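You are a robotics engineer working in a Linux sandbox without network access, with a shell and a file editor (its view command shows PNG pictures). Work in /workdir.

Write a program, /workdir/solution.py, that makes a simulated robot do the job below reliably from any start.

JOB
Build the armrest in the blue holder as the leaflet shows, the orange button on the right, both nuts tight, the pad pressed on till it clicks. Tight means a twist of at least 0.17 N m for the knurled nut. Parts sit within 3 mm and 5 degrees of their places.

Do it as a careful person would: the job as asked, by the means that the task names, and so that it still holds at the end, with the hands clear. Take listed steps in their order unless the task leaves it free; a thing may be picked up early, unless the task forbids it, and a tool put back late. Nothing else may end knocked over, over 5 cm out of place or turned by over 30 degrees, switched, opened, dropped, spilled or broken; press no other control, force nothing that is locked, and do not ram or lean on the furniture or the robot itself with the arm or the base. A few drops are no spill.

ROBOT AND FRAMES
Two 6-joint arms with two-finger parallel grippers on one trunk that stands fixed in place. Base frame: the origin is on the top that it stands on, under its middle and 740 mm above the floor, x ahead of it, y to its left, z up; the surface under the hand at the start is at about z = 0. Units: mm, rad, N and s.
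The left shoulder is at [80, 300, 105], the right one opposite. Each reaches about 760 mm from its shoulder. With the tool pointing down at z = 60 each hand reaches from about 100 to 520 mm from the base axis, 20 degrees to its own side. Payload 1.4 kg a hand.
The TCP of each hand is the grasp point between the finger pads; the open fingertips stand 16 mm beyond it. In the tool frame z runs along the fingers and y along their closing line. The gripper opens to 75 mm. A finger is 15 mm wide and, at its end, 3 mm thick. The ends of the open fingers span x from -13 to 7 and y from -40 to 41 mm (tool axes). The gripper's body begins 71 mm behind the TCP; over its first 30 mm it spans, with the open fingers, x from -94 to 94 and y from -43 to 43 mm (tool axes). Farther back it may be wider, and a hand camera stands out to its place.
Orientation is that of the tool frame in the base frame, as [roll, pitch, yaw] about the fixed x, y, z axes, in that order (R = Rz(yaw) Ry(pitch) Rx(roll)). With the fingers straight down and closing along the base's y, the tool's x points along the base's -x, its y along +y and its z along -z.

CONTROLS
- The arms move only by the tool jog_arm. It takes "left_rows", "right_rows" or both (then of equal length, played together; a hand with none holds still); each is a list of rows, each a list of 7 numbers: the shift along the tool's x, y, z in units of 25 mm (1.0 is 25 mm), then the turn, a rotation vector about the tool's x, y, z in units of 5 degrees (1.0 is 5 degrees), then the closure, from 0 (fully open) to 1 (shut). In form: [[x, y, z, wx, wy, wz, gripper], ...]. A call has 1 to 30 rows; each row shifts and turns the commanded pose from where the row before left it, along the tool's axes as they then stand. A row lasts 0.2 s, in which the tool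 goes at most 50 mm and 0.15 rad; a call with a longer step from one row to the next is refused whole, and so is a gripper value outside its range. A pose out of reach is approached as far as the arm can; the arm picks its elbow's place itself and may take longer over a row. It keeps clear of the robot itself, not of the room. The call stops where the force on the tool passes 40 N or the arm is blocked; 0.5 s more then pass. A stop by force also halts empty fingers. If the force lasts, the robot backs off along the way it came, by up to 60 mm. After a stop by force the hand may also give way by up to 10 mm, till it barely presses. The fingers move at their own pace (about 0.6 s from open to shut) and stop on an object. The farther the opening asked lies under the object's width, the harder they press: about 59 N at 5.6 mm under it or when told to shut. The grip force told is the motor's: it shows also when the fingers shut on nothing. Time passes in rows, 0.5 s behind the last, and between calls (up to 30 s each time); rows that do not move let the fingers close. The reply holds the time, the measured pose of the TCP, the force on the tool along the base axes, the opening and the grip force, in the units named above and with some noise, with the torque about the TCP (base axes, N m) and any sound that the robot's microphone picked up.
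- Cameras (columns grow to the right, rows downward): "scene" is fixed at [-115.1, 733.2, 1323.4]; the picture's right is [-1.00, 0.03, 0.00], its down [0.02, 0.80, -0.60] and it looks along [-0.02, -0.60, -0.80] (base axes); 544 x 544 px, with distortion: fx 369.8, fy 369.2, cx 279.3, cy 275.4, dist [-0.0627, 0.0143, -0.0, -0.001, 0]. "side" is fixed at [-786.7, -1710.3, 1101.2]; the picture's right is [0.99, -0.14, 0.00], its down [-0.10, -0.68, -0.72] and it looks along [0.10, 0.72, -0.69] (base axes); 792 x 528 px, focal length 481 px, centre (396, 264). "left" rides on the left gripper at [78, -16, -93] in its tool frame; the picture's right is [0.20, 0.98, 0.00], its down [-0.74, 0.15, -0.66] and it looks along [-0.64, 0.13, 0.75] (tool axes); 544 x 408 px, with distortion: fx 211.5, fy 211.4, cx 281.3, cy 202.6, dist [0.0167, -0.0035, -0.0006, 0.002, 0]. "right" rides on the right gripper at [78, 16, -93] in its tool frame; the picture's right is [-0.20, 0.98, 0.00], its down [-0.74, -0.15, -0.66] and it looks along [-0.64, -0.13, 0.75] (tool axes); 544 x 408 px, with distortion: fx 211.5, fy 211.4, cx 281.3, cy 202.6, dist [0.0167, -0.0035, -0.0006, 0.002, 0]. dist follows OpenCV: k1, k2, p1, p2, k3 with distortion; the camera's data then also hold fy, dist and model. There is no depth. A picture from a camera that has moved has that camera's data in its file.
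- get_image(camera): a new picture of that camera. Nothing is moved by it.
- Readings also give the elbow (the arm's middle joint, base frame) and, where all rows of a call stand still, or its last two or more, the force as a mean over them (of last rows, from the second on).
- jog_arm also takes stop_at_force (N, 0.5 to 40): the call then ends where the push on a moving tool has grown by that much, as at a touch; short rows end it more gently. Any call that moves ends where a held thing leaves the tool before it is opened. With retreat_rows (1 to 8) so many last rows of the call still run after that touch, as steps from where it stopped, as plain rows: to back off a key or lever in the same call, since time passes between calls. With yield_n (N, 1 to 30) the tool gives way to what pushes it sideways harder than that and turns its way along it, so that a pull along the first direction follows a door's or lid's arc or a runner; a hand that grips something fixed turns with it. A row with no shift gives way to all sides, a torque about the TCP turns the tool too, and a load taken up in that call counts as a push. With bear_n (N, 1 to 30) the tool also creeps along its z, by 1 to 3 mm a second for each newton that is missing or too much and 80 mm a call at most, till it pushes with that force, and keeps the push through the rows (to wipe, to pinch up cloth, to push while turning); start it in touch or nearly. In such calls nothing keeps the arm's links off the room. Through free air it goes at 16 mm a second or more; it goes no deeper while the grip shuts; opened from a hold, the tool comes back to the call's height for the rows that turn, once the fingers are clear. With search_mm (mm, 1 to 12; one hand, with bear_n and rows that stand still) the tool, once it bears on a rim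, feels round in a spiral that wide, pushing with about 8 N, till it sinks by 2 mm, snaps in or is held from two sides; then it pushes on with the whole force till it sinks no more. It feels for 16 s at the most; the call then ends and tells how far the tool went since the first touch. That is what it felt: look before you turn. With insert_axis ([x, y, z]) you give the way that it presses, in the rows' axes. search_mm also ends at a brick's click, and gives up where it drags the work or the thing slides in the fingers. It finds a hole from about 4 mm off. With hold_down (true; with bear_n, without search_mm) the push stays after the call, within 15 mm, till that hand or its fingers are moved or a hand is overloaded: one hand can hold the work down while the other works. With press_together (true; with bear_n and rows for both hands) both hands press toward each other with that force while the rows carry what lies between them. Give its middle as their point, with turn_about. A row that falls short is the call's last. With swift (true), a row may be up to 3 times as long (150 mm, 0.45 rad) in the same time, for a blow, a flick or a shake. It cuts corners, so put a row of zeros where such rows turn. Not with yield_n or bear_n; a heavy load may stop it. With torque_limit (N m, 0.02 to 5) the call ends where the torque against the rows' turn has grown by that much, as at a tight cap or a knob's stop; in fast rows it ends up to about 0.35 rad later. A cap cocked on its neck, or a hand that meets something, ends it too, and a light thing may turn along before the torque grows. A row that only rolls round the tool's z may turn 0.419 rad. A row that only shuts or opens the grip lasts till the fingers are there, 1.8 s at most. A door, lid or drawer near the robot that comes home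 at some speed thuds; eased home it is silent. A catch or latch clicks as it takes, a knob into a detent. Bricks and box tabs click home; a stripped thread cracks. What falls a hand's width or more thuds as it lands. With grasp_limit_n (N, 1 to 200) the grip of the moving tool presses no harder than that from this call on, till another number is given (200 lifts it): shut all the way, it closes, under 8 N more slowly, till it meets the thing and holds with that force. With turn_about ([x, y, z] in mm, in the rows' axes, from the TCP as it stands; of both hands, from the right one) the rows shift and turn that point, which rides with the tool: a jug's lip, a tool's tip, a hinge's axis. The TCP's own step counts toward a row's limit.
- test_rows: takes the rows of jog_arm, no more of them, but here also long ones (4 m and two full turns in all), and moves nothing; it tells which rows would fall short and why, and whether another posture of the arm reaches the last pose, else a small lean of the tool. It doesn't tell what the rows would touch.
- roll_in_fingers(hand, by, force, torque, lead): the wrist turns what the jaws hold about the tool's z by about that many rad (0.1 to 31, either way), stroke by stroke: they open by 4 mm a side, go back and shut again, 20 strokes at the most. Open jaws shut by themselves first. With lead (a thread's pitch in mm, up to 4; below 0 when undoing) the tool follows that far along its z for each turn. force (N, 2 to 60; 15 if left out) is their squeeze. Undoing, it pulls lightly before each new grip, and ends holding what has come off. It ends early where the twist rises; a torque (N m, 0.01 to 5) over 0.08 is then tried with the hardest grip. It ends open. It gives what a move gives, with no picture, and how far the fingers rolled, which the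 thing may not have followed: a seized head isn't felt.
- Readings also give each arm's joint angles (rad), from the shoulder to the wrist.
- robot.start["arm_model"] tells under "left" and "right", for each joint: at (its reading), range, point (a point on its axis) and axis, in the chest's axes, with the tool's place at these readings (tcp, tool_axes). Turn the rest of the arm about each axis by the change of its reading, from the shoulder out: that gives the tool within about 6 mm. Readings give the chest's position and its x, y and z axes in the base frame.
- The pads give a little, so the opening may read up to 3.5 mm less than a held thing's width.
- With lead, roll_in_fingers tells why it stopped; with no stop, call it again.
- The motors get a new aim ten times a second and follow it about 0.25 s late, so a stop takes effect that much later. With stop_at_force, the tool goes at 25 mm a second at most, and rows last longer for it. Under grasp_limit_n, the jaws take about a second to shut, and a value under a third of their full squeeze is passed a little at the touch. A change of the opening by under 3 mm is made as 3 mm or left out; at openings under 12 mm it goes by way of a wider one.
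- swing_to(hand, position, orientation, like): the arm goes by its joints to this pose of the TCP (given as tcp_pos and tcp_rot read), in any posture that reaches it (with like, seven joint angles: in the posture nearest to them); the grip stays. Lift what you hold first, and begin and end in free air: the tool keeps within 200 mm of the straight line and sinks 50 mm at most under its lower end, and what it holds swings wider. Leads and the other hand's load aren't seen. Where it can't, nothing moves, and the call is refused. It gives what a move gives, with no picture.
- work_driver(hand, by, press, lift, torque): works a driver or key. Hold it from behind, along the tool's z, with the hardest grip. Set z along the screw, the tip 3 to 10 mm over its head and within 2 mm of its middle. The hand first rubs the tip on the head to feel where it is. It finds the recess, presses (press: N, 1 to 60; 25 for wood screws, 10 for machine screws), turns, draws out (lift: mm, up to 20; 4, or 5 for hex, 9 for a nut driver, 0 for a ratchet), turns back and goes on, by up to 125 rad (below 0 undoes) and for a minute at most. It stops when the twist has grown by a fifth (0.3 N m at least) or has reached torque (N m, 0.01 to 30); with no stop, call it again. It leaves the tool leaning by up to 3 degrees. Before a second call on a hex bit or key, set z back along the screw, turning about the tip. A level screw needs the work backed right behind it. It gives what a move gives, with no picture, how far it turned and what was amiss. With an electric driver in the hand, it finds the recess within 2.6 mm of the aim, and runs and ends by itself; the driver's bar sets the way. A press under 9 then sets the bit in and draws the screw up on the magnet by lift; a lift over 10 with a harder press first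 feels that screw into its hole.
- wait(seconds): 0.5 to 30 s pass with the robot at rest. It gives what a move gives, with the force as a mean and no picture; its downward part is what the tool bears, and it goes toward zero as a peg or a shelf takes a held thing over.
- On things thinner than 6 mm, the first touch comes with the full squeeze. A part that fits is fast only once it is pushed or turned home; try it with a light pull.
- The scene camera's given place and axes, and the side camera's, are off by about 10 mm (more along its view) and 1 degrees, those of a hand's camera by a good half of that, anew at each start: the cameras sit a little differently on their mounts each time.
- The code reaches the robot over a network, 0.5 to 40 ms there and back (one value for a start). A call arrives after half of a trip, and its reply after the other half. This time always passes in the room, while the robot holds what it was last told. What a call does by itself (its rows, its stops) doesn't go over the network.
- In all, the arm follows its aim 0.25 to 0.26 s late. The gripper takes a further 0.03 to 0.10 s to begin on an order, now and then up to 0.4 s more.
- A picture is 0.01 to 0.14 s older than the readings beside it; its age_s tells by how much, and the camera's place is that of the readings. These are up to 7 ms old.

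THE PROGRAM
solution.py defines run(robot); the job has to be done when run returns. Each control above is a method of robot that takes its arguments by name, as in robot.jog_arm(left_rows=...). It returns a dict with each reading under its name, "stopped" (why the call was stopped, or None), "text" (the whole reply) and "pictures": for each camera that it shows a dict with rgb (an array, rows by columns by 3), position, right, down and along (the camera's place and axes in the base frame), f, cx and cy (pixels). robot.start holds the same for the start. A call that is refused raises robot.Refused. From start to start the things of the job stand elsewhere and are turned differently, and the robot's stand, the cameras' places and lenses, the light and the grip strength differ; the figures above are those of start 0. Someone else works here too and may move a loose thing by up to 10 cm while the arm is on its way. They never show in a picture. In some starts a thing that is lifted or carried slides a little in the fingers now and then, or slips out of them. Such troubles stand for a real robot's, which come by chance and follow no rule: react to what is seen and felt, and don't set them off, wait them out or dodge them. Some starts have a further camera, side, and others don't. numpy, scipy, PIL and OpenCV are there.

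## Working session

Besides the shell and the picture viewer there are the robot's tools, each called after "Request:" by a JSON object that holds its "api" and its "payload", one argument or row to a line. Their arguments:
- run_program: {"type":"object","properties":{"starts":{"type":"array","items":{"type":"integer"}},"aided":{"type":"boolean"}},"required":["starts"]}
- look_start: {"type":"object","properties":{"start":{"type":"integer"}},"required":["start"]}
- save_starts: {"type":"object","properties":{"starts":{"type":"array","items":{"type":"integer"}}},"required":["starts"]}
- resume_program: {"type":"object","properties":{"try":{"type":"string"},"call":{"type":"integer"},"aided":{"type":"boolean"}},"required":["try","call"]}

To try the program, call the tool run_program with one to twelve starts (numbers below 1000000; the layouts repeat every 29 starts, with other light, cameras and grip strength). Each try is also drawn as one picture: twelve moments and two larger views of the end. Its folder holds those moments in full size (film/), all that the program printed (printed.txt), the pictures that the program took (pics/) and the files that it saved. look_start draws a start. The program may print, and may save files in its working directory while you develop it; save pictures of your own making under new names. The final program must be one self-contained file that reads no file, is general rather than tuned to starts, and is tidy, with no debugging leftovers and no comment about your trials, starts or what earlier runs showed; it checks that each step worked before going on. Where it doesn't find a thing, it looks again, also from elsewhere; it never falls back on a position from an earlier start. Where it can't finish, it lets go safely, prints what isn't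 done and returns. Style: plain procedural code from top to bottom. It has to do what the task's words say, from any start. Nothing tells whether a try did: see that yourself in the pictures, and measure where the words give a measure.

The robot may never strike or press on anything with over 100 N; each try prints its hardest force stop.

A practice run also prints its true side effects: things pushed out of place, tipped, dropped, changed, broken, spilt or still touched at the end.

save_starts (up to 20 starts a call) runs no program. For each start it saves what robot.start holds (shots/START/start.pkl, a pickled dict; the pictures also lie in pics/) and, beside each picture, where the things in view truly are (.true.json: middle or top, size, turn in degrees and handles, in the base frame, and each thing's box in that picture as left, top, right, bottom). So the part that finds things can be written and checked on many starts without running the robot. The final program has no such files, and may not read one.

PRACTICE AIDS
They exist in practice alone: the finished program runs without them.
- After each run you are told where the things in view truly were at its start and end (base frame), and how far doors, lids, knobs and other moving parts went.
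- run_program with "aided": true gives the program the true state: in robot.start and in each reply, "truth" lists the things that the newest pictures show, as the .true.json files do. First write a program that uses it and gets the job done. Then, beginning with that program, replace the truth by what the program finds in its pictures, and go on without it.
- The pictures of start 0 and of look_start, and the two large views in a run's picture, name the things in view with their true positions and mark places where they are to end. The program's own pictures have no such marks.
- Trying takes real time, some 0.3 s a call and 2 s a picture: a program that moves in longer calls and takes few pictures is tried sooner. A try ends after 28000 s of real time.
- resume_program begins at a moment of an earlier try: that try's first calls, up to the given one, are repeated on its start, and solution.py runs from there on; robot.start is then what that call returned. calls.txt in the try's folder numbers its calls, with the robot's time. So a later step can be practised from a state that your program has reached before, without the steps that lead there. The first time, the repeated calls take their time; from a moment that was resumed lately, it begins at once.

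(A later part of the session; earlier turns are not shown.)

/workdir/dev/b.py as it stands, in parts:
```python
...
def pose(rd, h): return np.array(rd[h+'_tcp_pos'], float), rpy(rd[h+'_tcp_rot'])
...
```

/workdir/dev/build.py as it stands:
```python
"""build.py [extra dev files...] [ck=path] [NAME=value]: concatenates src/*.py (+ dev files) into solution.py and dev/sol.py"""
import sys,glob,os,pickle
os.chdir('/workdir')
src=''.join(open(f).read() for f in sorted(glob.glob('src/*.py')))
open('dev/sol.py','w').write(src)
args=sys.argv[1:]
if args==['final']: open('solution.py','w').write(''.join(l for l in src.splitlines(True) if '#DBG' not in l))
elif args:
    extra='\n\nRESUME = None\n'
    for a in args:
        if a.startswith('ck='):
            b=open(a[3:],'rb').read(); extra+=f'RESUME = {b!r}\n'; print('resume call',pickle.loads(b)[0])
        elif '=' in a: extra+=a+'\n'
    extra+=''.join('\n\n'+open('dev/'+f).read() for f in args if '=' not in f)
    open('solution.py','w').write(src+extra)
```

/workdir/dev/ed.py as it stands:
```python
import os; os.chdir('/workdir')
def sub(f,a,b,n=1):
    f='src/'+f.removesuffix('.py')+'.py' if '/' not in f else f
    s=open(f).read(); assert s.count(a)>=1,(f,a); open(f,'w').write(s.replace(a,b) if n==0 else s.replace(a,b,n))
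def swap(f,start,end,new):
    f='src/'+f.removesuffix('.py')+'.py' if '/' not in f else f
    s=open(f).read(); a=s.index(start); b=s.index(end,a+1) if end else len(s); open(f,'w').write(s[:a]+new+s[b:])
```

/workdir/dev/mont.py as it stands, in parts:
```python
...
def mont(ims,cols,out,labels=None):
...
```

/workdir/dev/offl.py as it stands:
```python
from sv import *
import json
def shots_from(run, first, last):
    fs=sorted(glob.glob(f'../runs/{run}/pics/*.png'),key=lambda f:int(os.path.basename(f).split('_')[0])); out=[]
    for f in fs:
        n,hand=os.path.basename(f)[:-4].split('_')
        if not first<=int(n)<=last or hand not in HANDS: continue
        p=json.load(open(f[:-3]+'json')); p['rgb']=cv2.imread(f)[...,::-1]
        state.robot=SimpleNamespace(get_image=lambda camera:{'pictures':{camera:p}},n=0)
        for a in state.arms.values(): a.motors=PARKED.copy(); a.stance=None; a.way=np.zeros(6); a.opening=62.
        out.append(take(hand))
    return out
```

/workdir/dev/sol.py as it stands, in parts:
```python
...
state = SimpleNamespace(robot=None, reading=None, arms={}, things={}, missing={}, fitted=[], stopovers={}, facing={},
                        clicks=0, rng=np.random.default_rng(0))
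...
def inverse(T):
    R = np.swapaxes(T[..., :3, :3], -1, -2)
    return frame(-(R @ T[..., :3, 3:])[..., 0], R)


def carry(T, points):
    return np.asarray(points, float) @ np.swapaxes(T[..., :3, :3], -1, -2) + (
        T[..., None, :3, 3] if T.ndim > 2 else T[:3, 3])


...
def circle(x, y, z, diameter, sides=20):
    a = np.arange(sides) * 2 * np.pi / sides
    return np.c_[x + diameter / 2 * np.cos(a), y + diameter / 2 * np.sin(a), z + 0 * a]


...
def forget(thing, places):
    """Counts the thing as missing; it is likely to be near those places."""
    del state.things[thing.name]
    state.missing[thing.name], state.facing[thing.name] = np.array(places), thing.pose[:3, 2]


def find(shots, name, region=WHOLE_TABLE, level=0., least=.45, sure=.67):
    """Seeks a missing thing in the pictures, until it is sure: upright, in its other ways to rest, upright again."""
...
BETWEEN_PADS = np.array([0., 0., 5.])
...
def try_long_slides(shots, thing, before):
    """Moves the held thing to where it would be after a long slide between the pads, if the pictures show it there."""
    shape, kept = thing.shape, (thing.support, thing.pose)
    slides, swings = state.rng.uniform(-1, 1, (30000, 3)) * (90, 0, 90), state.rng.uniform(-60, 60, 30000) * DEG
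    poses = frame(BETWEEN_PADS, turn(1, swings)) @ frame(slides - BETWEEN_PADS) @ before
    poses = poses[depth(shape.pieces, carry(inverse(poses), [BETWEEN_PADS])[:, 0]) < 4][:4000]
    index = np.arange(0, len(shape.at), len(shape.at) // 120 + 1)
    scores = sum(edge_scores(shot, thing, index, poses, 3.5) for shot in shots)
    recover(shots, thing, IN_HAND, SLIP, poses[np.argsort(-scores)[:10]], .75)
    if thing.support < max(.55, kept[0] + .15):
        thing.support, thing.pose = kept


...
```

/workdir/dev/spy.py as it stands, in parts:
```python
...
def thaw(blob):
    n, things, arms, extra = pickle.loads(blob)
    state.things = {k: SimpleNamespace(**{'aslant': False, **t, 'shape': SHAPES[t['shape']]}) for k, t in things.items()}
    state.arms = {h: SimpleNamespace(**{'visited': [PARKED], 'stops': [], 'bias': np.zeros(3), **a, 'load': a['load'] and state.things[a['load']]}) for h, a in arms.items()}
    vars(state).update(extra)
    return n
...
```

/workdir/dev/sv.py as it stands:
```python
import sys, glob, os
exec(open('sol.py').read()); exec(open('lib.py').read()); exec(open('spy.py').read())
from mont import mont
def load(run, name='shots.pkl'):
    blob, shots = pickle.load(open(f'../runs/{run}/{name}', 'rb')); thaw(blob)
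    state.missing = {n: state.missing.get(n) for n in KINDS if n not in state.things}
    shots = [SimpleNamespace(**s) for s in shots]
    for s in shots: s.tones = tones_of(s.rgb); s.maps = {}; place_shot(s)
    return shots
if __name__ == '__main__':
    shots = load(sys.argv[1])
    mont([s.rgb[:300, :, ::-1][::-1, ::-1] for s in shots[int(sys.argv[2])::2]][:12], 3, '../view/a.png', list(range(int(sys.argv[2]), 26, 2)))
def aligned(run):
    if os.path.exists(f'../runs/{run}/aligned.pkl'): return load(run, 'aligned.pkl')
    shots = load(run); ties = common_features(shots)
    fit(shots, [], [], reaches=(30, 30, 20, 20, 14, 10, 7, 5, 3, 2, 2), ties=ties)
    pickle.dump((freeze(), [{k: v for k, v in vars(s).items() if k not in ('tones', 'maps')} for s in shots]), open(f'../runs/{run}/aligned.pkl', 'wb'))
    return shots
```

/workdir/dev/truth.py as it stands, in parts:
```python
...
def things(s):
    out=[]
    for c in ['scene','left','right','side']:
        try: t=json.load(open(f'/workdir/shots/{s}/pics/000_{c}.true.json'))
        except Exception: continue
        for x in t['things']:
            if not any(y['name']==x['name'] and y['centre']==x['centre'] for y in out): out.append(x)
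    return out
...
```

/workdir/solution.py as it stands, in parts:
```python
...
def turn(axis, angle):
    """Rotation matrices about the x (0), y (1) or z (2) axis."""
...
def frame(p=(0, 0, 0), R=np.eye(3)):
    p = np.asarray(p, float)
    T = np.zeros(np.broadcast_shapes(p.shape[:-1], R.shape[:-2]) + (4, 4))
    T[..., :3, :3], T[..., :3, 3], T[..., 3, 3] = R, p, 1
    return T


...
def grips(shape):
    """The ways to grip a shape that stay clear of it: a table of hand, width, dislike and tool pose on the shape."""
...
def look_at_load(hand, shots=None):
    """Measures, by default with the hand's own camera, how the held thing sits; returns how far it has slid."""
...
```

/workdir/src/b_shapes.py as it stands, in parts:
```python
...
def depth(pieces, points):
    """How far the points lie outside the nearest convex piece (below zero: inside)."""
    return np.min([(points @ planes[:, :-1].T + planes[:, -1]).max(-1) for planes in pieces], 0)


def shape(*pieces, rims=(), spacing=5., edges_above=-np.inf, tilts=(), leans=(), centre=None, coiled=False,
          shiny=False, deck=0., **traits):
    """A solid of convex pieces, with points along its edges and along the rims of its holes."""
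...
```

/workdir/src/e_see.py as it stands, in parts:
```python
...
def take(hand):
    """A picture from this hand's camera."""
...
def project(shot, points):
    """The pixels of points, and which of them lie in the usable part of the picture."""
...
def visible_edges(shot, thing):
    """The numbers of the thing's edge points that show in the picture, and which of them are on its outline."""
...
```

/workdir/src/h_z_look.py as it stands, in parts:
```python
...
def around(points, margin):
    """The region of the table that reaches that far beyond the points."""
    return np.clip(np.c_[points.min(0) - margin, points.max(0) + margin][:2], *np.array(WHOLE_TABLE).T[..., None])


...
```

View /workdir/view/a.png

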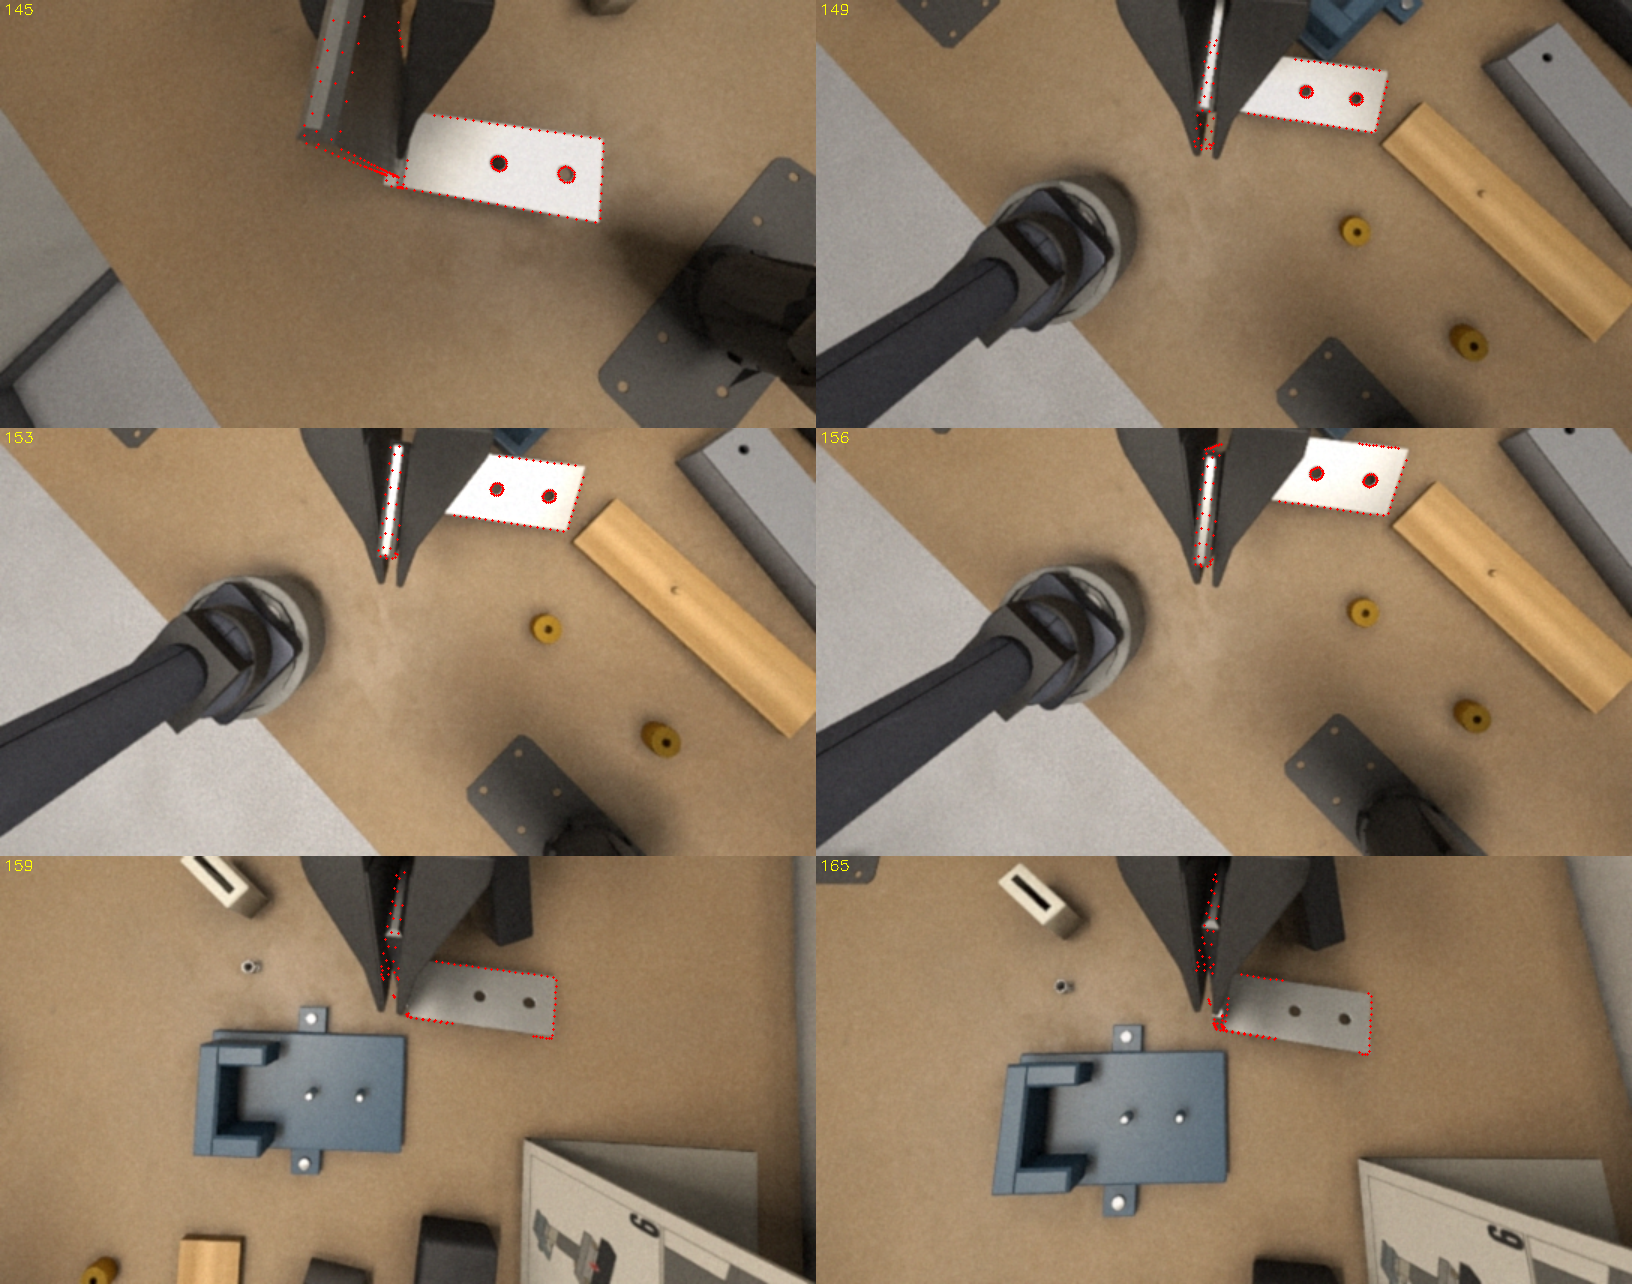

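```bash
cd /workdir; sed -n 215,275p src/f_find.py; cat src/k_job.py
```

```text
    return np.argmax([lean_of(shape, rest) @ lean_of(shape, pose) for rest in shape.rests])


def remember(thing):
    """Counts the thing as found. A nut's faces look alike: on its rim, its top is taken to face as it did before."""
    top = thing.pose[:3, 2]
    if KINDS[thing.name] == "nut" and top[2] < .5 and top @ state.facing.get(thing.name, top) < 0:
        thing.pose = half_turned(thing.shape, thing.pose, axis=0)
    state.things[thing.name] = thing
    state.missing.pop(thing.name, None)


def forget(thing, places):
    """Counts the thing as missing; it is likely to be near those places."""
    del state.things[thing.name]
    state.missing[thing.name], state.facing[thing.name] = np.array(places), thing.pose[:3, 2]


def find(shots, name, region=WHOLE_TABLE, level=0., least=.45, sure=.67):
    """Seeks a missing thing in the pictures, until it is sure: upright, in its other ways to rest, upright again."""
    views, shape, found = [(shot, likeness(shot, KINDS[name], level)) for shot in shots], SHAPES[KINDS[name]], []
    for rest in shape.rests + shape.leans + shape.rests[:1] * (1 if shape.rests[1:] else 3):
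        found = sorted(found + candidates(views, name, region, level, rest), key=lambda thing: -thing.merit)
        if found and found[0].support > sure and found[0].merit > .35 * sure:
            break
    report(name, found)  #DBG
    least *= .65 if level and shape.coiled else 1
    if found and found[0].support > least and found[0].merit > .32 * least:
        remember(found[0])
    return name in state.things


def crossings(ties):
    """The points in space at which the rays to common features meet."""
    points = [np.zeros((0, 3))]
    for first, second, a, b in ties:
        meet = abs(ray_misses(first, second, a, b)[0]) < 1
        a, b, base = a @ first.pose[:3, :3].T, b @ second.pose[:3, :3].T, second.pose[:3, 3] - first.pose[:3, 3]
        normal = np.cross(a, b)
        length = (np.cross(base, b) * normal).sum(1) / (normal ** 2).sum(1)
        good = meet & (norm(normal) > .15) & (length > 0) & (length < 900)
        points.append(first.pose[:3, 3] + a[good] * length[good, None])
    return np.vstack(points)


def find_leaflet(shots, ties):
    """Finds the leaning sheet that most of the common features lie on."""
    points = crossings(ties)
    points = points[(points[:, 2] > 15) & (points[:, 2] < 265)]
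    axes = turn(2, np.arange(-90, 91) * DEG)
    ahead, aside, up = np.moveaxis(points @ axes, -1, 0)
    front = ahead - up * 158 / 265
    votes = np.array([np.convolve(np.histogram(row, 400, (200, 1000))[0], np.ones(4), "same") for row in front])
    if votes.max() < 40:
        return
    best, step = np.unravel_index(votes.argmax(), votes.shape)
    middle = np.percentile(aside[best][abs(front[best] - 200 - 2 * step) < 5], (1, 99)).mean()
    leaflet = new_thing("leaflet", frame(axes[best] @ (200 + 2 * step + 96, middle, 0), axes[best]))
    comb(shots, leaflet, (22, 22, 3, .3, .3, .7))
    settle(shots, leaflet)
    remember(leaflet)


# ---------------------------------------------------------------- pressing a part home

FINGERTIP, PRESS_OPENING = np.array([5., 0., 15.6]), 8.


def press(thing, point, forces):
    """Presses down on a point of the thing with the fingertips, ever harder until it clicks; returns whether it did."""
    leans, yaws = (angles.ravel() * DEG for angles in np.meshgrid((25, 32, 40, 50, 60), np.arange(0, 360, 10)))
    R = pointing(yaws, leans)
    tools = frame(carry(thing.pose, point) - R @ FINGERTIP, R)
    costs = np.array([awkwardness(hand, tools, ((0, 4), (0, 16)), PRESS_OPENING, standing(thing)) + leans
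                      for hand in HANDS])
    if not np.isfinite(costs.min()):
        raise Trouble(f"no hand can press on the {thing.name}")
    side, best = np.unravel_index(costs.argmin(), costs.shape)
    hand, tool, clicks = HANDS[side], tools[best], state.clicks
    park(OTHER[hand])
    set_fingers(hand, PRESS_OPENING)
    travel(hand, solve_joints(hand, shifted(tool, UP * 15)))
    steer(hand, shifted(tool, UP * 3), GRIP_TOLERANCE)
    low, tip, pushing = motor_angles(hand, solve_joints(hand, shifted(tool, UP * -2))), carry(tool, FINGERTIP), 0
    for force in (0, *forces):
        ramp = np.linspace(-UP * pushing, -UP * force, 4)[1:]
        stopped = drive(hand, np.array([low] * 3), free=False, forces=ramp, at=tip)
        pushing = 0 if stopped else force
        print("  press", force, state.reading[hand + "_ft_force"], gap(tool, state.arms[hand].pose)[:3], state.clicks - clicks)  #DBG
        if stopped or state.clicks > clicks:
            break
    if pushing:
        drive(hand, np.array([low] * 4), free=False, forces=np.linspace(-UP * pushing, 0, 5)[1:], at=tip)
    glide(hand, gap(state.arms[hand].pose, shifted(tool, UP * 15)))
    return state.clicks > clicks


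# ---------------------------------------------------------------- the job

def step(name, base, place, turned, entry, play, stop, ahead=0):
    """A part's seat on its base. The two meet entry mm above the seat, with that much play; the hand lets go at stop.

    Where the base is open to the front, the part enters it that far ahead.
    """
    return SimpleNamespace(name=name, base=base, seat=frame(place, turn(2, turned * DEG)), entry=entry, play=play,
                           stop=stop, ahead=ahead)


STEPS = {step.name: step for step in (
    step("bracket", "holder", (0, 0, 11.7), 0, entry=31, play=1.1, stop=0, ahead=1.5),
    step("sleeve", "bracket", (0, 0, 48), -90, entry=117, play=1., stop=28),
    step("column", "bracket", (0, 0, 88), -90, entry=77, play=1., stop=41),
    step("button", "column", (BUTTON_X, 0, 79), 0, entry=22, play=1.5, stop=5),
    step("spring", "button", (0, 0, 30), 0, entry=7.2, play=1., stop=1.5),
    step("cover", "column", (0, 0, 97.7), 0, entry=37.3, play=.9, stop=1),
    step("first nut", "column", (STUD_X, 0, 130), 0, entry=5, play=.7, stop=0),
    step("second nut", "column", (-STUD_X, 0, 130), 0, entry=5, play=.7, stop=0),
    step("pad", "cover", (0, 0, 21.6), 0, entry=16.7, play=1., stop=-.5))}


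def seat_of(name):
    """Where the part is to go."""
    step = STEPS[name]
    base_is_loose = step.base in STEPS and step.base not in state.fitted
    return (seat_of(step.base) if base_is_loose else state.things[step.base].pose) @ step.seat


def approach_of(name):
    """Where the hand lets go of a part, and from how far above it comes."""
    step = STEPS[name]
    return shifted(seat_of(name), UP * step.stop), step.entry + 12 - step.stop


def scene_at(name):
    """The other things as they will stand when this part's turn comes."""
    due = [earlier for earlier in list(STEPS)[:list(STEPS).index(name)] if earlier not in state.fitted]
    return [new_thing(thing.name, seat_of(thing.name)) if thing.name in due else thing
            for thing in standing(state.things[name])]


def turn_over(nut):
    """Stands a nut on its rim on the table, so that it can be taken anew with its other face up."""
    move = plan_tipping(nut, *approach_of(nut.name))
    pick_up(nut, move)
    set_on_table(move.hand, move.goal)
    nut.pose = half_turned(nut.shape, nut.pose, axis=0)


def take_up(name, aside):
    """Picks a loose part up; returns the hand if the grip suits the seat, or else sets the part down elsewhere."""
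    thing = state.things[name]
    off = (thing.pose - seat_of(name))[:3, 3]
    if KINDS[name] == "nut" and norm(off + THREAD_LENGTH * UP) < 3.5:
        print(f"The {name} has slid down its stud and is turned over.")
        return turn_over(thing)
    move = plan_move(thing, *approach_of(name), scene_at(name) if aside else [])
    print("move", name, move.hand, move.width, move.opening, None if move.goal is None else move.goal[:3, 3], move.hold[2, :3])  #DBG
    pick_up(thing, move)
    if move.goal is None:
        return move.hand
    return set_on_table(move.hand, move.goal)


def risk_of(thing, things):
    """The cost of the easiest grip on a loose part, where it stands or at its seat, whichever is worse."""
    choices, (goal, rise) = grips(thing.shape), approach_of(thing.name)
    return max(hold_costs(thing.shape, choices, thing.pose, things).min(),
               seat_costs(thing.shape, choices, goal, things, rise).min())


def in_the_way(name):
    """The name of a loose part that has to be moved first, since it hinders this one or would be shut in later."""
    thing = state.things[name]
    loose = [other for other in standing(thing) if other.name in STEPS and other.name not in state.fitted]
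    path = shifted(seat_of(name), UP * np.linspace(0, STEPS[name].entry + 12, 4)[:, None])
    hindered = risk_of(thing, standing(thing)) > RISKY
    for other in loose:
        choices = grips(other.shape)
        now, later = (hold_costs(other.shape, choices, other.pose, things).min()
                      for things in (standing(other), scene_at(other.name)))
        on_path = room_to([other], carry(path, thing.shape.outline), 0., -np.inf).min() < 12
        if np.isfinite(now) and (on_path or later > now + RISKY
                                 or hindered and risk_of(thing, standing(thing, other)) < RISKY):
            return other.name
    return None


def pin_is_covered(shots):
    """Whether the button's pin looks much paler than its head, as it does with the spring round it."""
    button, redness = state.things["button"], []
    for points in (circle(0, 0, 34.5, 3), circle(0, 0, 27, 25)):
        views = [(shot, *project(shot, carry(button.pose, points))) for shot in shots]
        colours = [sample(colours_of(shot), pixels[None])[0, seen] for shot, pixels, seen in views]
        redness.append(np.median(np.vstack(colours)[:, 1]))
    print("  pin", redness)  #DBG
    return redness[0] < .6 * redness[1]


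def is_seated(step, released):
    """Looks whether a part that was let go of in that pose has come to rest on its seat."""
    base, seats = state.things[step.base], spun(SHAPES[KINDS[step.name]], seat_of(step.name))
    seat = inverse(base.pose) @ seats[(seats[:, :3, 0] @ released[:3, 0]).argmax()]
    thing = new_thing(step.name, base.pose @ seat)
    remember(thing)
    for hand in (None, *sorted(HANDS, key=lambda hand: norm(base.pose[:3, 3] - FOOT[hand]))):
        thing.pose = base.pose @ seat
        outline = carry(thing.pose, thing.shape.outline)
        shots = look_over(hand, outline, (120, 220), 3, thing) if hand else [take(side) for side in HANDS]
        fit_at_assembly(shots, thing, (2, 2, 4, 1, 1, 1), fresh=True)
        off, (shown, length) = gap(base.pose @ step.seat, thing.pose)[:3], support(shots, thing)
        print("  seated", step.name, off, np.array((shown, length)))  #DBG
        in_place = length > 3 * thing.shape.reach and norm(off) < 3
        if in_place and (pin_is_covered(shots) if thing.shape.coiled else shown > .52):
            thing.pose = base.pose @ seat
            return True
    forget(thing, [thing.pose[:3, 3]])
    return False


def fit_part(step):
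    """Puts a part on its seat; after a mishap it is put down or sought, and taken anew."""
    moves_left, fittings_left = 24, 6
    while moves_left and fittings_left:
        hand, moves_left = None, moves_left - 1
        for name in list(state.missing):
            seek(name)
        try:
            inspect(step.name)
            obstacle = in_the_way(step.name)
            if obstacle:
                inspect(obstacle)
            hand = take_up(obstacle or step.name, aside=bool(obstacle))
            if hand:
                thing, fittings_left = state.arms[hand].load, fittings_left - 1
                checkpoint(step.name + "_held")  #DBG
                guide_on(hand, step)
        except Trouble as trouble:
            print(f"Trying again: {trouble}.")
            empty_hands()
        if hand and norm((thing.pose - seat_of(step.name))[:2, 3]) < 25 and is_seated(step, thing.pose):
            state.fitted.append(step.name)
            return
    raise Trouble(f"the {step.name} could not be fitted")


def empty_hands():
    """Puts down whatever a hand holds."""
    for hand in HANDS * 4:
        try:
            if state.arms[hand].load:
                put_down(hand)
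        except Trouble as trouble:
            print(f"Trying again: {trouble}.")
    if any(arm.load for arm in state.arms.values()):
        raise Trouble("a part cannot be put down")


def press_pad():
    """Presses the pad, in the middle and at its ends, until it clicks; if it does not, it is put on anew."""
    for tries_left in (2, 1, 0):
        for x in (0, 60, -60, 0):
            try:
                if press(state.things["pad"], (x, 0, 31), (12, 19, 25, 30, 35, 40)):
                    return
            except Trouble as trouble:
                print(f"Trying again: {trouble}.")
        if tries_left:
            state.fitted.remove("pad")
            fit_part(STEPS["pad"])
    raise Trouble("the pad does not click")


def withdraw():
    """Puts down whatever is still held and takes both arms out of the way."""
    for action, *arguments in [(empty_hands,)] + [(park, hand) for hand in HANDS * 2]:
        try:
            action(*arguments)
        except Trouble as trouble:
            print(f"While withdrawing: {trouble}.")


def run(robot):
    connect(robot)
    to_do = list(STEPS)
    try:
        survey()
        for step in STEPS.values():
            fit_part(step)
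            if KINDS[step.name] == "nut":
                tighten(state.things[step.name])
            if step.name == "pad":
                press_pad()
            to_do.remove(step.name)
            print(f"Done: the {step.name}.")
    except Trouble as trouble:
        print(f"Stopped because {trouble}. Not done: {', '.join(to_do)}.")
    withdraw()
```

```bash
cd /workdir; grep -n "^def tube" -A8 src/b_shapes.py; cat > dev/e.py <<'EOF'
from ed import *
sub('i_handle', '''    poses = poses[depth(shape.pieces, carry(inverse(poses), [BETWEEN_PADS])[:, 0]) < 4][:4000]
''', '''    pad = BETWEEN_PADS + (0, state.arms[thing.hand].grip / 2, 0)
    poses = poses[depth(shape.pieces, carry(inverse(poses), [pad])[:, 0]) < 4][:4000]
''')
EOF
(cd dev; python e.py); python dev/build.py; cd dev; export OPENBLAS_NUM_THREADS=1; python t_sl.py 2>&1 | grep -v "in hand" | tail -10; ls ../runs/060_start204/pics | grep png | awk -F_ '$1>=290' | tr '\n' ' '; grep -n "^def seek" -A40 ../src/h_z_look.py
```

```text
32:def tube(x, y, z, radius):
33-    """Corners of a box from height zero to z whose upright edges are rounded."""
34-    corners = rounded(x, y, z, radius)
35-    corners = corners[abs(abs(corners[:, 2] - z / 2) - z / 2 + radius) < .01]
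36-    return np.c_[corners[:, :2], np.where(corners[:, 2] > z / 2, z, 0)]
37-
38-
39-def bevelled(x, y, z, bevel):
40-    """Corners of a box whose top edges are cut off."""
       145 2.1 bracket [262.4 382.5  34.3] up [0. 0. 1.] [  0.9 518.6] low 34.0
       149 93.1 bracket [184.2   2.2  -4. ] up [-0.2 -0.1  1. ] [  0.8 298.6] low -11.0
       151 16.9 bracket [180.9   5.    6.6] up [-0.3 -0.2  0.9] [  0.8 288.9] low -2.0
       153 12.5 bracket [182.6   5.6   6.4] up [-0.3 -0.2  0.9] [  0.9 286.3] low -3.0
       155 13.3 bracket [182.9   5.7   5.4] up [-0.3 -0.2  0.9] [  0.9 272.6] low -5.0
       156 0.3 bracket [182.8   5.7   5.2] up [-0.3 -0.2  0.9] [  0.8 272.6] low -5.0
       159 85.9 bracket [404.3  99.5  -2.9] up [-0.1  0.1  1. ] [  0.8 227.1] low -6.0
       161 12.2 bracket [403.8 104.9  -5.9] up [-0.1  0.2  1. ] [  0.8 261.7] low -12.0
       163 6.2 bracket [404.  105.5  -8.2] up [-0.1  0.1  1. ] [  0.8 204.1] low -11.0
       165 1.2 bracket [402.8 105.3  -7.3] up [-0.1  0.1  1. ] [  0.7 201.3] low -10.0
290_left.png 294_left.png 295_right.png 299_left.png 301_left.png 303_left.png 305_left.png 307_left.png 309_left.png 312_left.png 314_left.png 317_right.png 319_right.png 321_right.png 323_right.png 325_right.png 329_left.png 331_left.png 333_left.png 335_left.png 337_left.png 339_left.png 341_left.png 343_left.png 347_right.png 349_right.png 351_right.png 353_right.png 355_right.png 357_right.png 359_right.png 361_right.png 365_left.png 367_left.png 369_left.png 371_left.png 373_left.png 375_left.png 377_left.png 379_left.png 381_left.png 384_left.png 387_right.png 389_right.png 391_right.png 393_right.png 395_right.png 397_right.png 399_right.png 401_right.png 403_right.png 405_right.png 409_left.png 411_left.png 413_left.png 415_left.png 417_left.png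 419_left.png 421_left.png 423_left.png 425_left.png 427_left.png 429_left.png 432_left.png 434_left.png 437_right.png 439_right.png 441_right.png 443_right.png 445_right.png 447_right.png 449_right.png 451_right.png 453_right.png 456_right.png 458_right.png 460_right.png 462_right.png 140:def seek_on_top(name, last):
141-    """Whether a part that was last at that point over the assembly is found lying on it."""
142-    level = level_at(last[None])
143-    if not level:
144-        return False
145-    spots = floor_under(circle(*last, 50, 8) + 10 * UP)
146-    spots = np.vstack([spots[spots[:, 2] > level - 15], (*last[:2], level)]) + 5 * UP
147-    shots = sum((look_over(hand, spots, (120, 220), 3) for hand in HANDS), [])
148-    for shot in shots:
149-        align(shot, assembly())
150-    fit(shots, assembly(), [ON_SEAT] * len(assembly()), drift=NEW_STANCE)
151-    return find(shots, name, around(last[None], 45), level)
152-
153-
154:def seek(name):
155-    """Looks for a missing part: round where it was last, on the assembly and on the table, then all over the table."""
156-    last = state.missing[name]
157-    if last is not None and seek_on_top(name, last[-1]):
158-        return
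159-    rounds = [(WHOLE_TABLE, (200, 400), 10), (WHOLE_TABLE, (150, 330), 13)]
160-    if last is not None:
161-        rounds = [(around(last, 150), (170, 320), count) for count in (5, 8)] + rounds
162-    for region, distances, count in rounds:
163-        if find(look_round(region, distances, count), name, region):
164-            return
165-    raise Trouble(f"the {name} is nowhere to be seen")
166-
167-
168-def find_hole(shots, column):
169-    """Turns the column's model end for end if the hole for the button shows better on the other side."""
170-    adjust(shots, column)
171-    poses, shown = (column.pose, half_turned(column.shape, column.pose)), []
172-    for pose in poses:
173-        column.pose = pose
174-        shown.append(support(shots, column, holes_only=True)[0])
175-    print("  holes", np.array(shown))  #DBG
176-    column.pose = poses[int(shown[1] > shown[0] + .15)]
177-
178-
179-def inspect(name):
180-    """Makes sure from close by where a loose part is and how it rests."""
181-    thing = state.things[name]
182-    shape, outline = thing.shape, carry(thing.pose, thing.shape.outline)
183-    hand = min(HANDS, key=lambda hand: abs(norm(outline.mean(0) - FOOT[hand]) - 250))
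184-    shots = look_over(hand, outline, (125 + shape.reach / 2, 180 + shape.reach), 3, thing)
185-    settle(shots, thing)
186-    if shape.spins == ROUND or thing.support < .62:
187-        forget(thing, outline)
188-        if not find(shots, name, around(outline, 20), level_at(outline), least=.45 if shape.coiled else .52, sure=1):
189-            raise Trouble(f"the {name} is not where it was")
190-    thing = state.things[name]
191-    print("  inspect", name, hand, len(shots), carry(thing.pose, shape.middle), round(np.arccos(thing.pose[2, 2]) / DEG), thing.spread is LOOSE, round(thing.support, 2))  #DBG
192-    if name == "column":
193-        find_hole(shots, thing)
```

```bash
cd /workdir/dev; export OPENBLAS_NUM_THREADS=1; grep -n "^def look_round" -A22 ../src/h_z_look.py; grep -n "^def take" -A25 ../src/e_see.py; cat > t_cl.py <<'EOF'
from offl import *
import glob,sv
np.set_printoptions(precision=1,suppress=True,linewidth=200)
def pic(n):
    f=glob.glob(f'../runs/060_start204/pics/{n}_*.json'); f=[x for x in f if 'true' not in x][0]; h=f.split('_')[-1][:-5]
    p=json.load(open(f)); p['rgb']=cv2.imread(f[:-4]+'png')[...,::-1]
    state.robot=SimpleNamespace(get_image=lambda camera:{'pictures':{camera:p}},n=n); state.arms[h].stance=None
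    return take(h)
thaw(open('../runs/061_start204/ck_survey.pkl','rb').read())
c=state.things['column']; print(c.pose.round(2)); last=carry(c.pose,c.shape.outline)
for ns in ((299,301,303),(305,307,309,312,314),(329,331,333,335,337,339,341,343)):
    if 'column' in state.things: forget(state.things['column'],last)
    shots=[pic(n) for n in ns]
    ok=find(shots,'column',around(last,150)); print(ns,ok)
    if ok:
        t=state.things['column']; print(t.pose.round(2), t.support, carry(t.pose,t.shape.middle))
        ims=[]
        for s in shots[:4]:
            im=cv2.resize(s.rgb[...,::-1].copy(),None,fx=1.2,fy=1.2); idx,out=visible_edges(s,t)
            for u,v in project(s,carry(t.pose,t.shape.at[idx]))[0]: cv2.circle(im,(int(u*1.2),int(v*1.2)),1,(0,0,255),-1)
            ims.append(im)
        mont(ims,2,'../view/a.png',ns[:4])
EOF
time python t_cl.py 2>&1 | tail -40
```

```text
100:def look_round(region, distances, count):
101-    """Pictures of a region of the table, up to count from each hand that is near it."""
102-    spots, shots = spots_in(region, 50), []
103-    for hand in HANDS:
104-        own = spots[spots[:, 1] * MIRROR[hand] < 200]
105-        if len(own) > len(spots) / 3:
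106-            shots += look_over(hand, own, distances, count)
107-    return shots
108-
109-
110-def survey():
111-    """Looks over the table until the holder and the large things are found, and calibrates the arms."""
112-    shots = []
113-    for hand in HANDS:
114-        play(hand, rows_for(hand, [state.arms[hand].motors - (0, .4, 0, 0, 0, 0)]))
115-    for distances, count in (((250, 520), 13), ((200, 400), 8), ((200, 400), 6)):
116-        shots += look_round(WHOLE_TABLE, distances, count)
117-        take_stock(shots)
118-        if all(SHAPES[KINDS[name]].reach < 40 for name in state.missing):
119-            break
120-    if "holder" in state.missing or "leaflet" in state.missing:
121-        raise Trouble("the holder and the leaflet are not both to be seen")
122-    holder = state.things["holder"]
39:def take(hand):
40-    """A picture from this hand's camera."""
41-    picture = state.robot.get_image(camera=hand)["pictures"][hand]
42-    arm = state.arms[hand]
43-    if "holder" in state.missing:
44-        learn_mount(arm, state.reading, picture)
45-    arm.motors = solve_joints(hand, camera_place(picture) @ inverse(arm.mount), as_read=True)
46-    stance_of(hand).motors = arm.motors
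47-    rgb = picture["rgb"][:FREE_ROWS + 10].copy()
48-    return place_shot(SimpleNamespace(hand=hand, rgb=rgb, tones=tones_of(rgb), maps={}, lens=arm.lens, dist=arm.dist,
49-                                      size=arm.size, stances={h: stance_of(h) for h in HANDS}))
50-
51-
52-def project(shot, points):
53-    """The pixels of points, and which of them lie in the usable part of the picture."""
54-    x, y, z = np.moveaxis((points - shot.pose[:3, 3]) @ shot.pose[:3, :3], -1, 0)
55-    x, y = x / np.maximum(z, 1), y / np.maximum(z, 1)
56-    k1, k2, p1, p2, k3 = shot.dist
57-    r2 = np.minimum(x * x + y * y, 3.5)
58-    gain = 1 + r2 * (k1 + r2 * (k2 + r2 * k3))
59-    u = shot.lens[0, 2] + shot.lens[0, 0] * (x * gain + 2 * p1 * x * y + p2 * (r2 + 2 * x * x))
60-    v = shot.lens[1, 2] + shot.lens[1, 1] * (y * gain + 2 * p2 * x * y + p1 * (r2 + 2 * y * y))
61-    return np.stack([u, v], -1), (z > 25) & (u > 3) & (u < shot.size[1] - 4) & (v > 3) & (v < FREE_ROWS)
62-
63-
64-def sample(image, pixels):
[[ -0.2   1.   -0.  437.6]
 [ -1.   -0.2  -0.   15.6]
 [ -0.    0.    1.    0.1]
 [  0.    0.    0.    1. ]]
  column     5  | [478 226  18] y-170 t86 c0.32 s0.49 m0.13 | [478 224  18] y10 t86 c0.32 s0.44 m0.12 | [472 188  68] y97 t0 c0.29 s0.30 m0.09
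(299, 301, 303) False
  column     9  | [452 207  58] y-59 t58L c0.51 s0.77 m0.33 | [452 206  59] y121 t58L c0.51 s0.74 m0.32 | [485 228  19] y-178 t86 c0.36 s0.29 m0.09
(305, 307, 309, 312, 314) True
[[  0.3   0.9  -0.4 480.3]
 [ -0.5   0.5   0.7 157.2]
 [  0.8  -0.    0.5  21.6]
 [  0.    0.    0.    1. ]] 0.7737715877693804 [452.  206.8  57.6]
  column     15  | [451 207  59] y-60 t58L c0.50 s0.73 m0.31 | [451 207  59] y120 t58L c0.50 s0.70 m0.30 | [478 226   9] y9 t85L c0.35 s0.21 m0.06
(329, 331, 333, 335, 337, 339, 341, 343) True
[[  0.3   0.9  -0.4 479.9]
 [ -0.5   0.5   0.7 157.8]
 [  0.8   0.    0.5  23.1]
 [  0.    0.    0.    1. ]] 0.7273758343883474 [451.4 207.2  59.2]
real	0m15.028s
user	0m14.880s
sys	0m0.258s
```

```bash
cd /workdir; python dev/build.py final; cp solution.py final_062.py; cp -r src src_bak_062; python -m py_compile solution.py; awk 'length>120' solution.py | wc -l; grep -n "DBG\|open(\|checkpoint" solution.py; diff final_059.py solution.py
```

```text
0
291a292
>                     leans=[(1, 57.7), (1, -57.7)],
1904a1906,1919
> def try_long_slides(shots, thing, before):
>     """Moves the held thing to where it would be after a long slide between the pads, if the pictures show it there."""
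>     shape, kept = thing.shape, (thing.support, thing.pose)
>     slides, swings = state.rng.uniform(-1, 1, (30000, 3)) * (90, 0, 90), state.rng.uniform(-60, 60, 30000) * DEG
>     poses = frame(BETWEEN_PADS, turn(1, swings)) @ frame(slides - BETWEEN_PADS) @ before
>     pad = BETWEEN_PADS + (0, state.arms[thing.hand].grip / 2, 0)
>     poses = poses[depth(shape.pieces, carry(inverse(poses), [pad])[:, 0]) < 4][:4000]
>     index = np.arange(0, len(shape.at), len(shape.at) // 120 + 1)
>     scores = sum(edge_scores(shot, thing, index, poses, 3.5) for shot in shots)
>     recover(shots, thing, IN_HAND, SLIP, poses[np.argsort(-scores)[:10]], .75)
>     if thing.support < max(.55, kept[0] + .15):
>         thing.support, thing.pose = kept
> 
> 
1912c1927,1930
<     recover(shots or [take(hand)], thing, IN_HAND, SLIP, [] if thing.shape.coiled else guesses, .72)
---
>     shots = shots or [take(hand)]
>     recover(shots, thing, IN_HAND, SLIP, [] if thing.shape.coiled else guesses, .72)
>     if thing.support < .5 and thing.shape.reach > 60:
>         try_long_slides(shots, thing, before)
```

```bash
cd /workdir; python dev/build.py; cd dev; export OPENBLAS_NUM_THREADS=1; cat > t_ls.py <<'EOF'
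from offl import *
import time
def load_pic(n):
    p=json.load(open(f'../runs/060_start204/pics/{n}_left.json')); p['rgb']=cv2.imread(f'../runs/060_start204/pics/{n}_left.png')[...,::-1]
    state.robot=SimpleNamespace(get_image=lambda camera:{'pictures':{camera:p}},n=n); state.arms['left'].stance=None
for name,g,far in (('column',40,0),('cover',47,0),('pad',58,0),('pad',58,500)):
  thaw(open('../runs/061_start204/ck_survey.pkl','rb').read())
  arm=state.arms['left']; t=state.things[name]; arm.opening=arm.grip=g
  ch=grips(t.shape)
  t.pose=frame((0,far,t.shape.corners[:,2].max()-5),turn(0,np.pi)); t.hand='left'; arm.load=t
  for n in (149,159):
    load_pic(n); t0=time.time(); d=look_at_load('left'); print(name,n,round(d,1),round(t.support,2),round(time.time()-t0,1))
EOF
python t_ls.py 2>&1 | grep -v "in hand"; cd ..; python dev/build.py final; cmp solution.py final_062.py
```

```text
column 149 110.0 0.2 1.1
column 159 0.6 0.35 1.1
cover 149 75.6 0.28 0.9
cover 159 25.6 0.29 0.8
pad 149 88.5 0.23 0.9
pad 159 1.0 0.37 0.9
pad 149 0.0 0.0 0.2
pad 159 0.0 0.0 0.2
```

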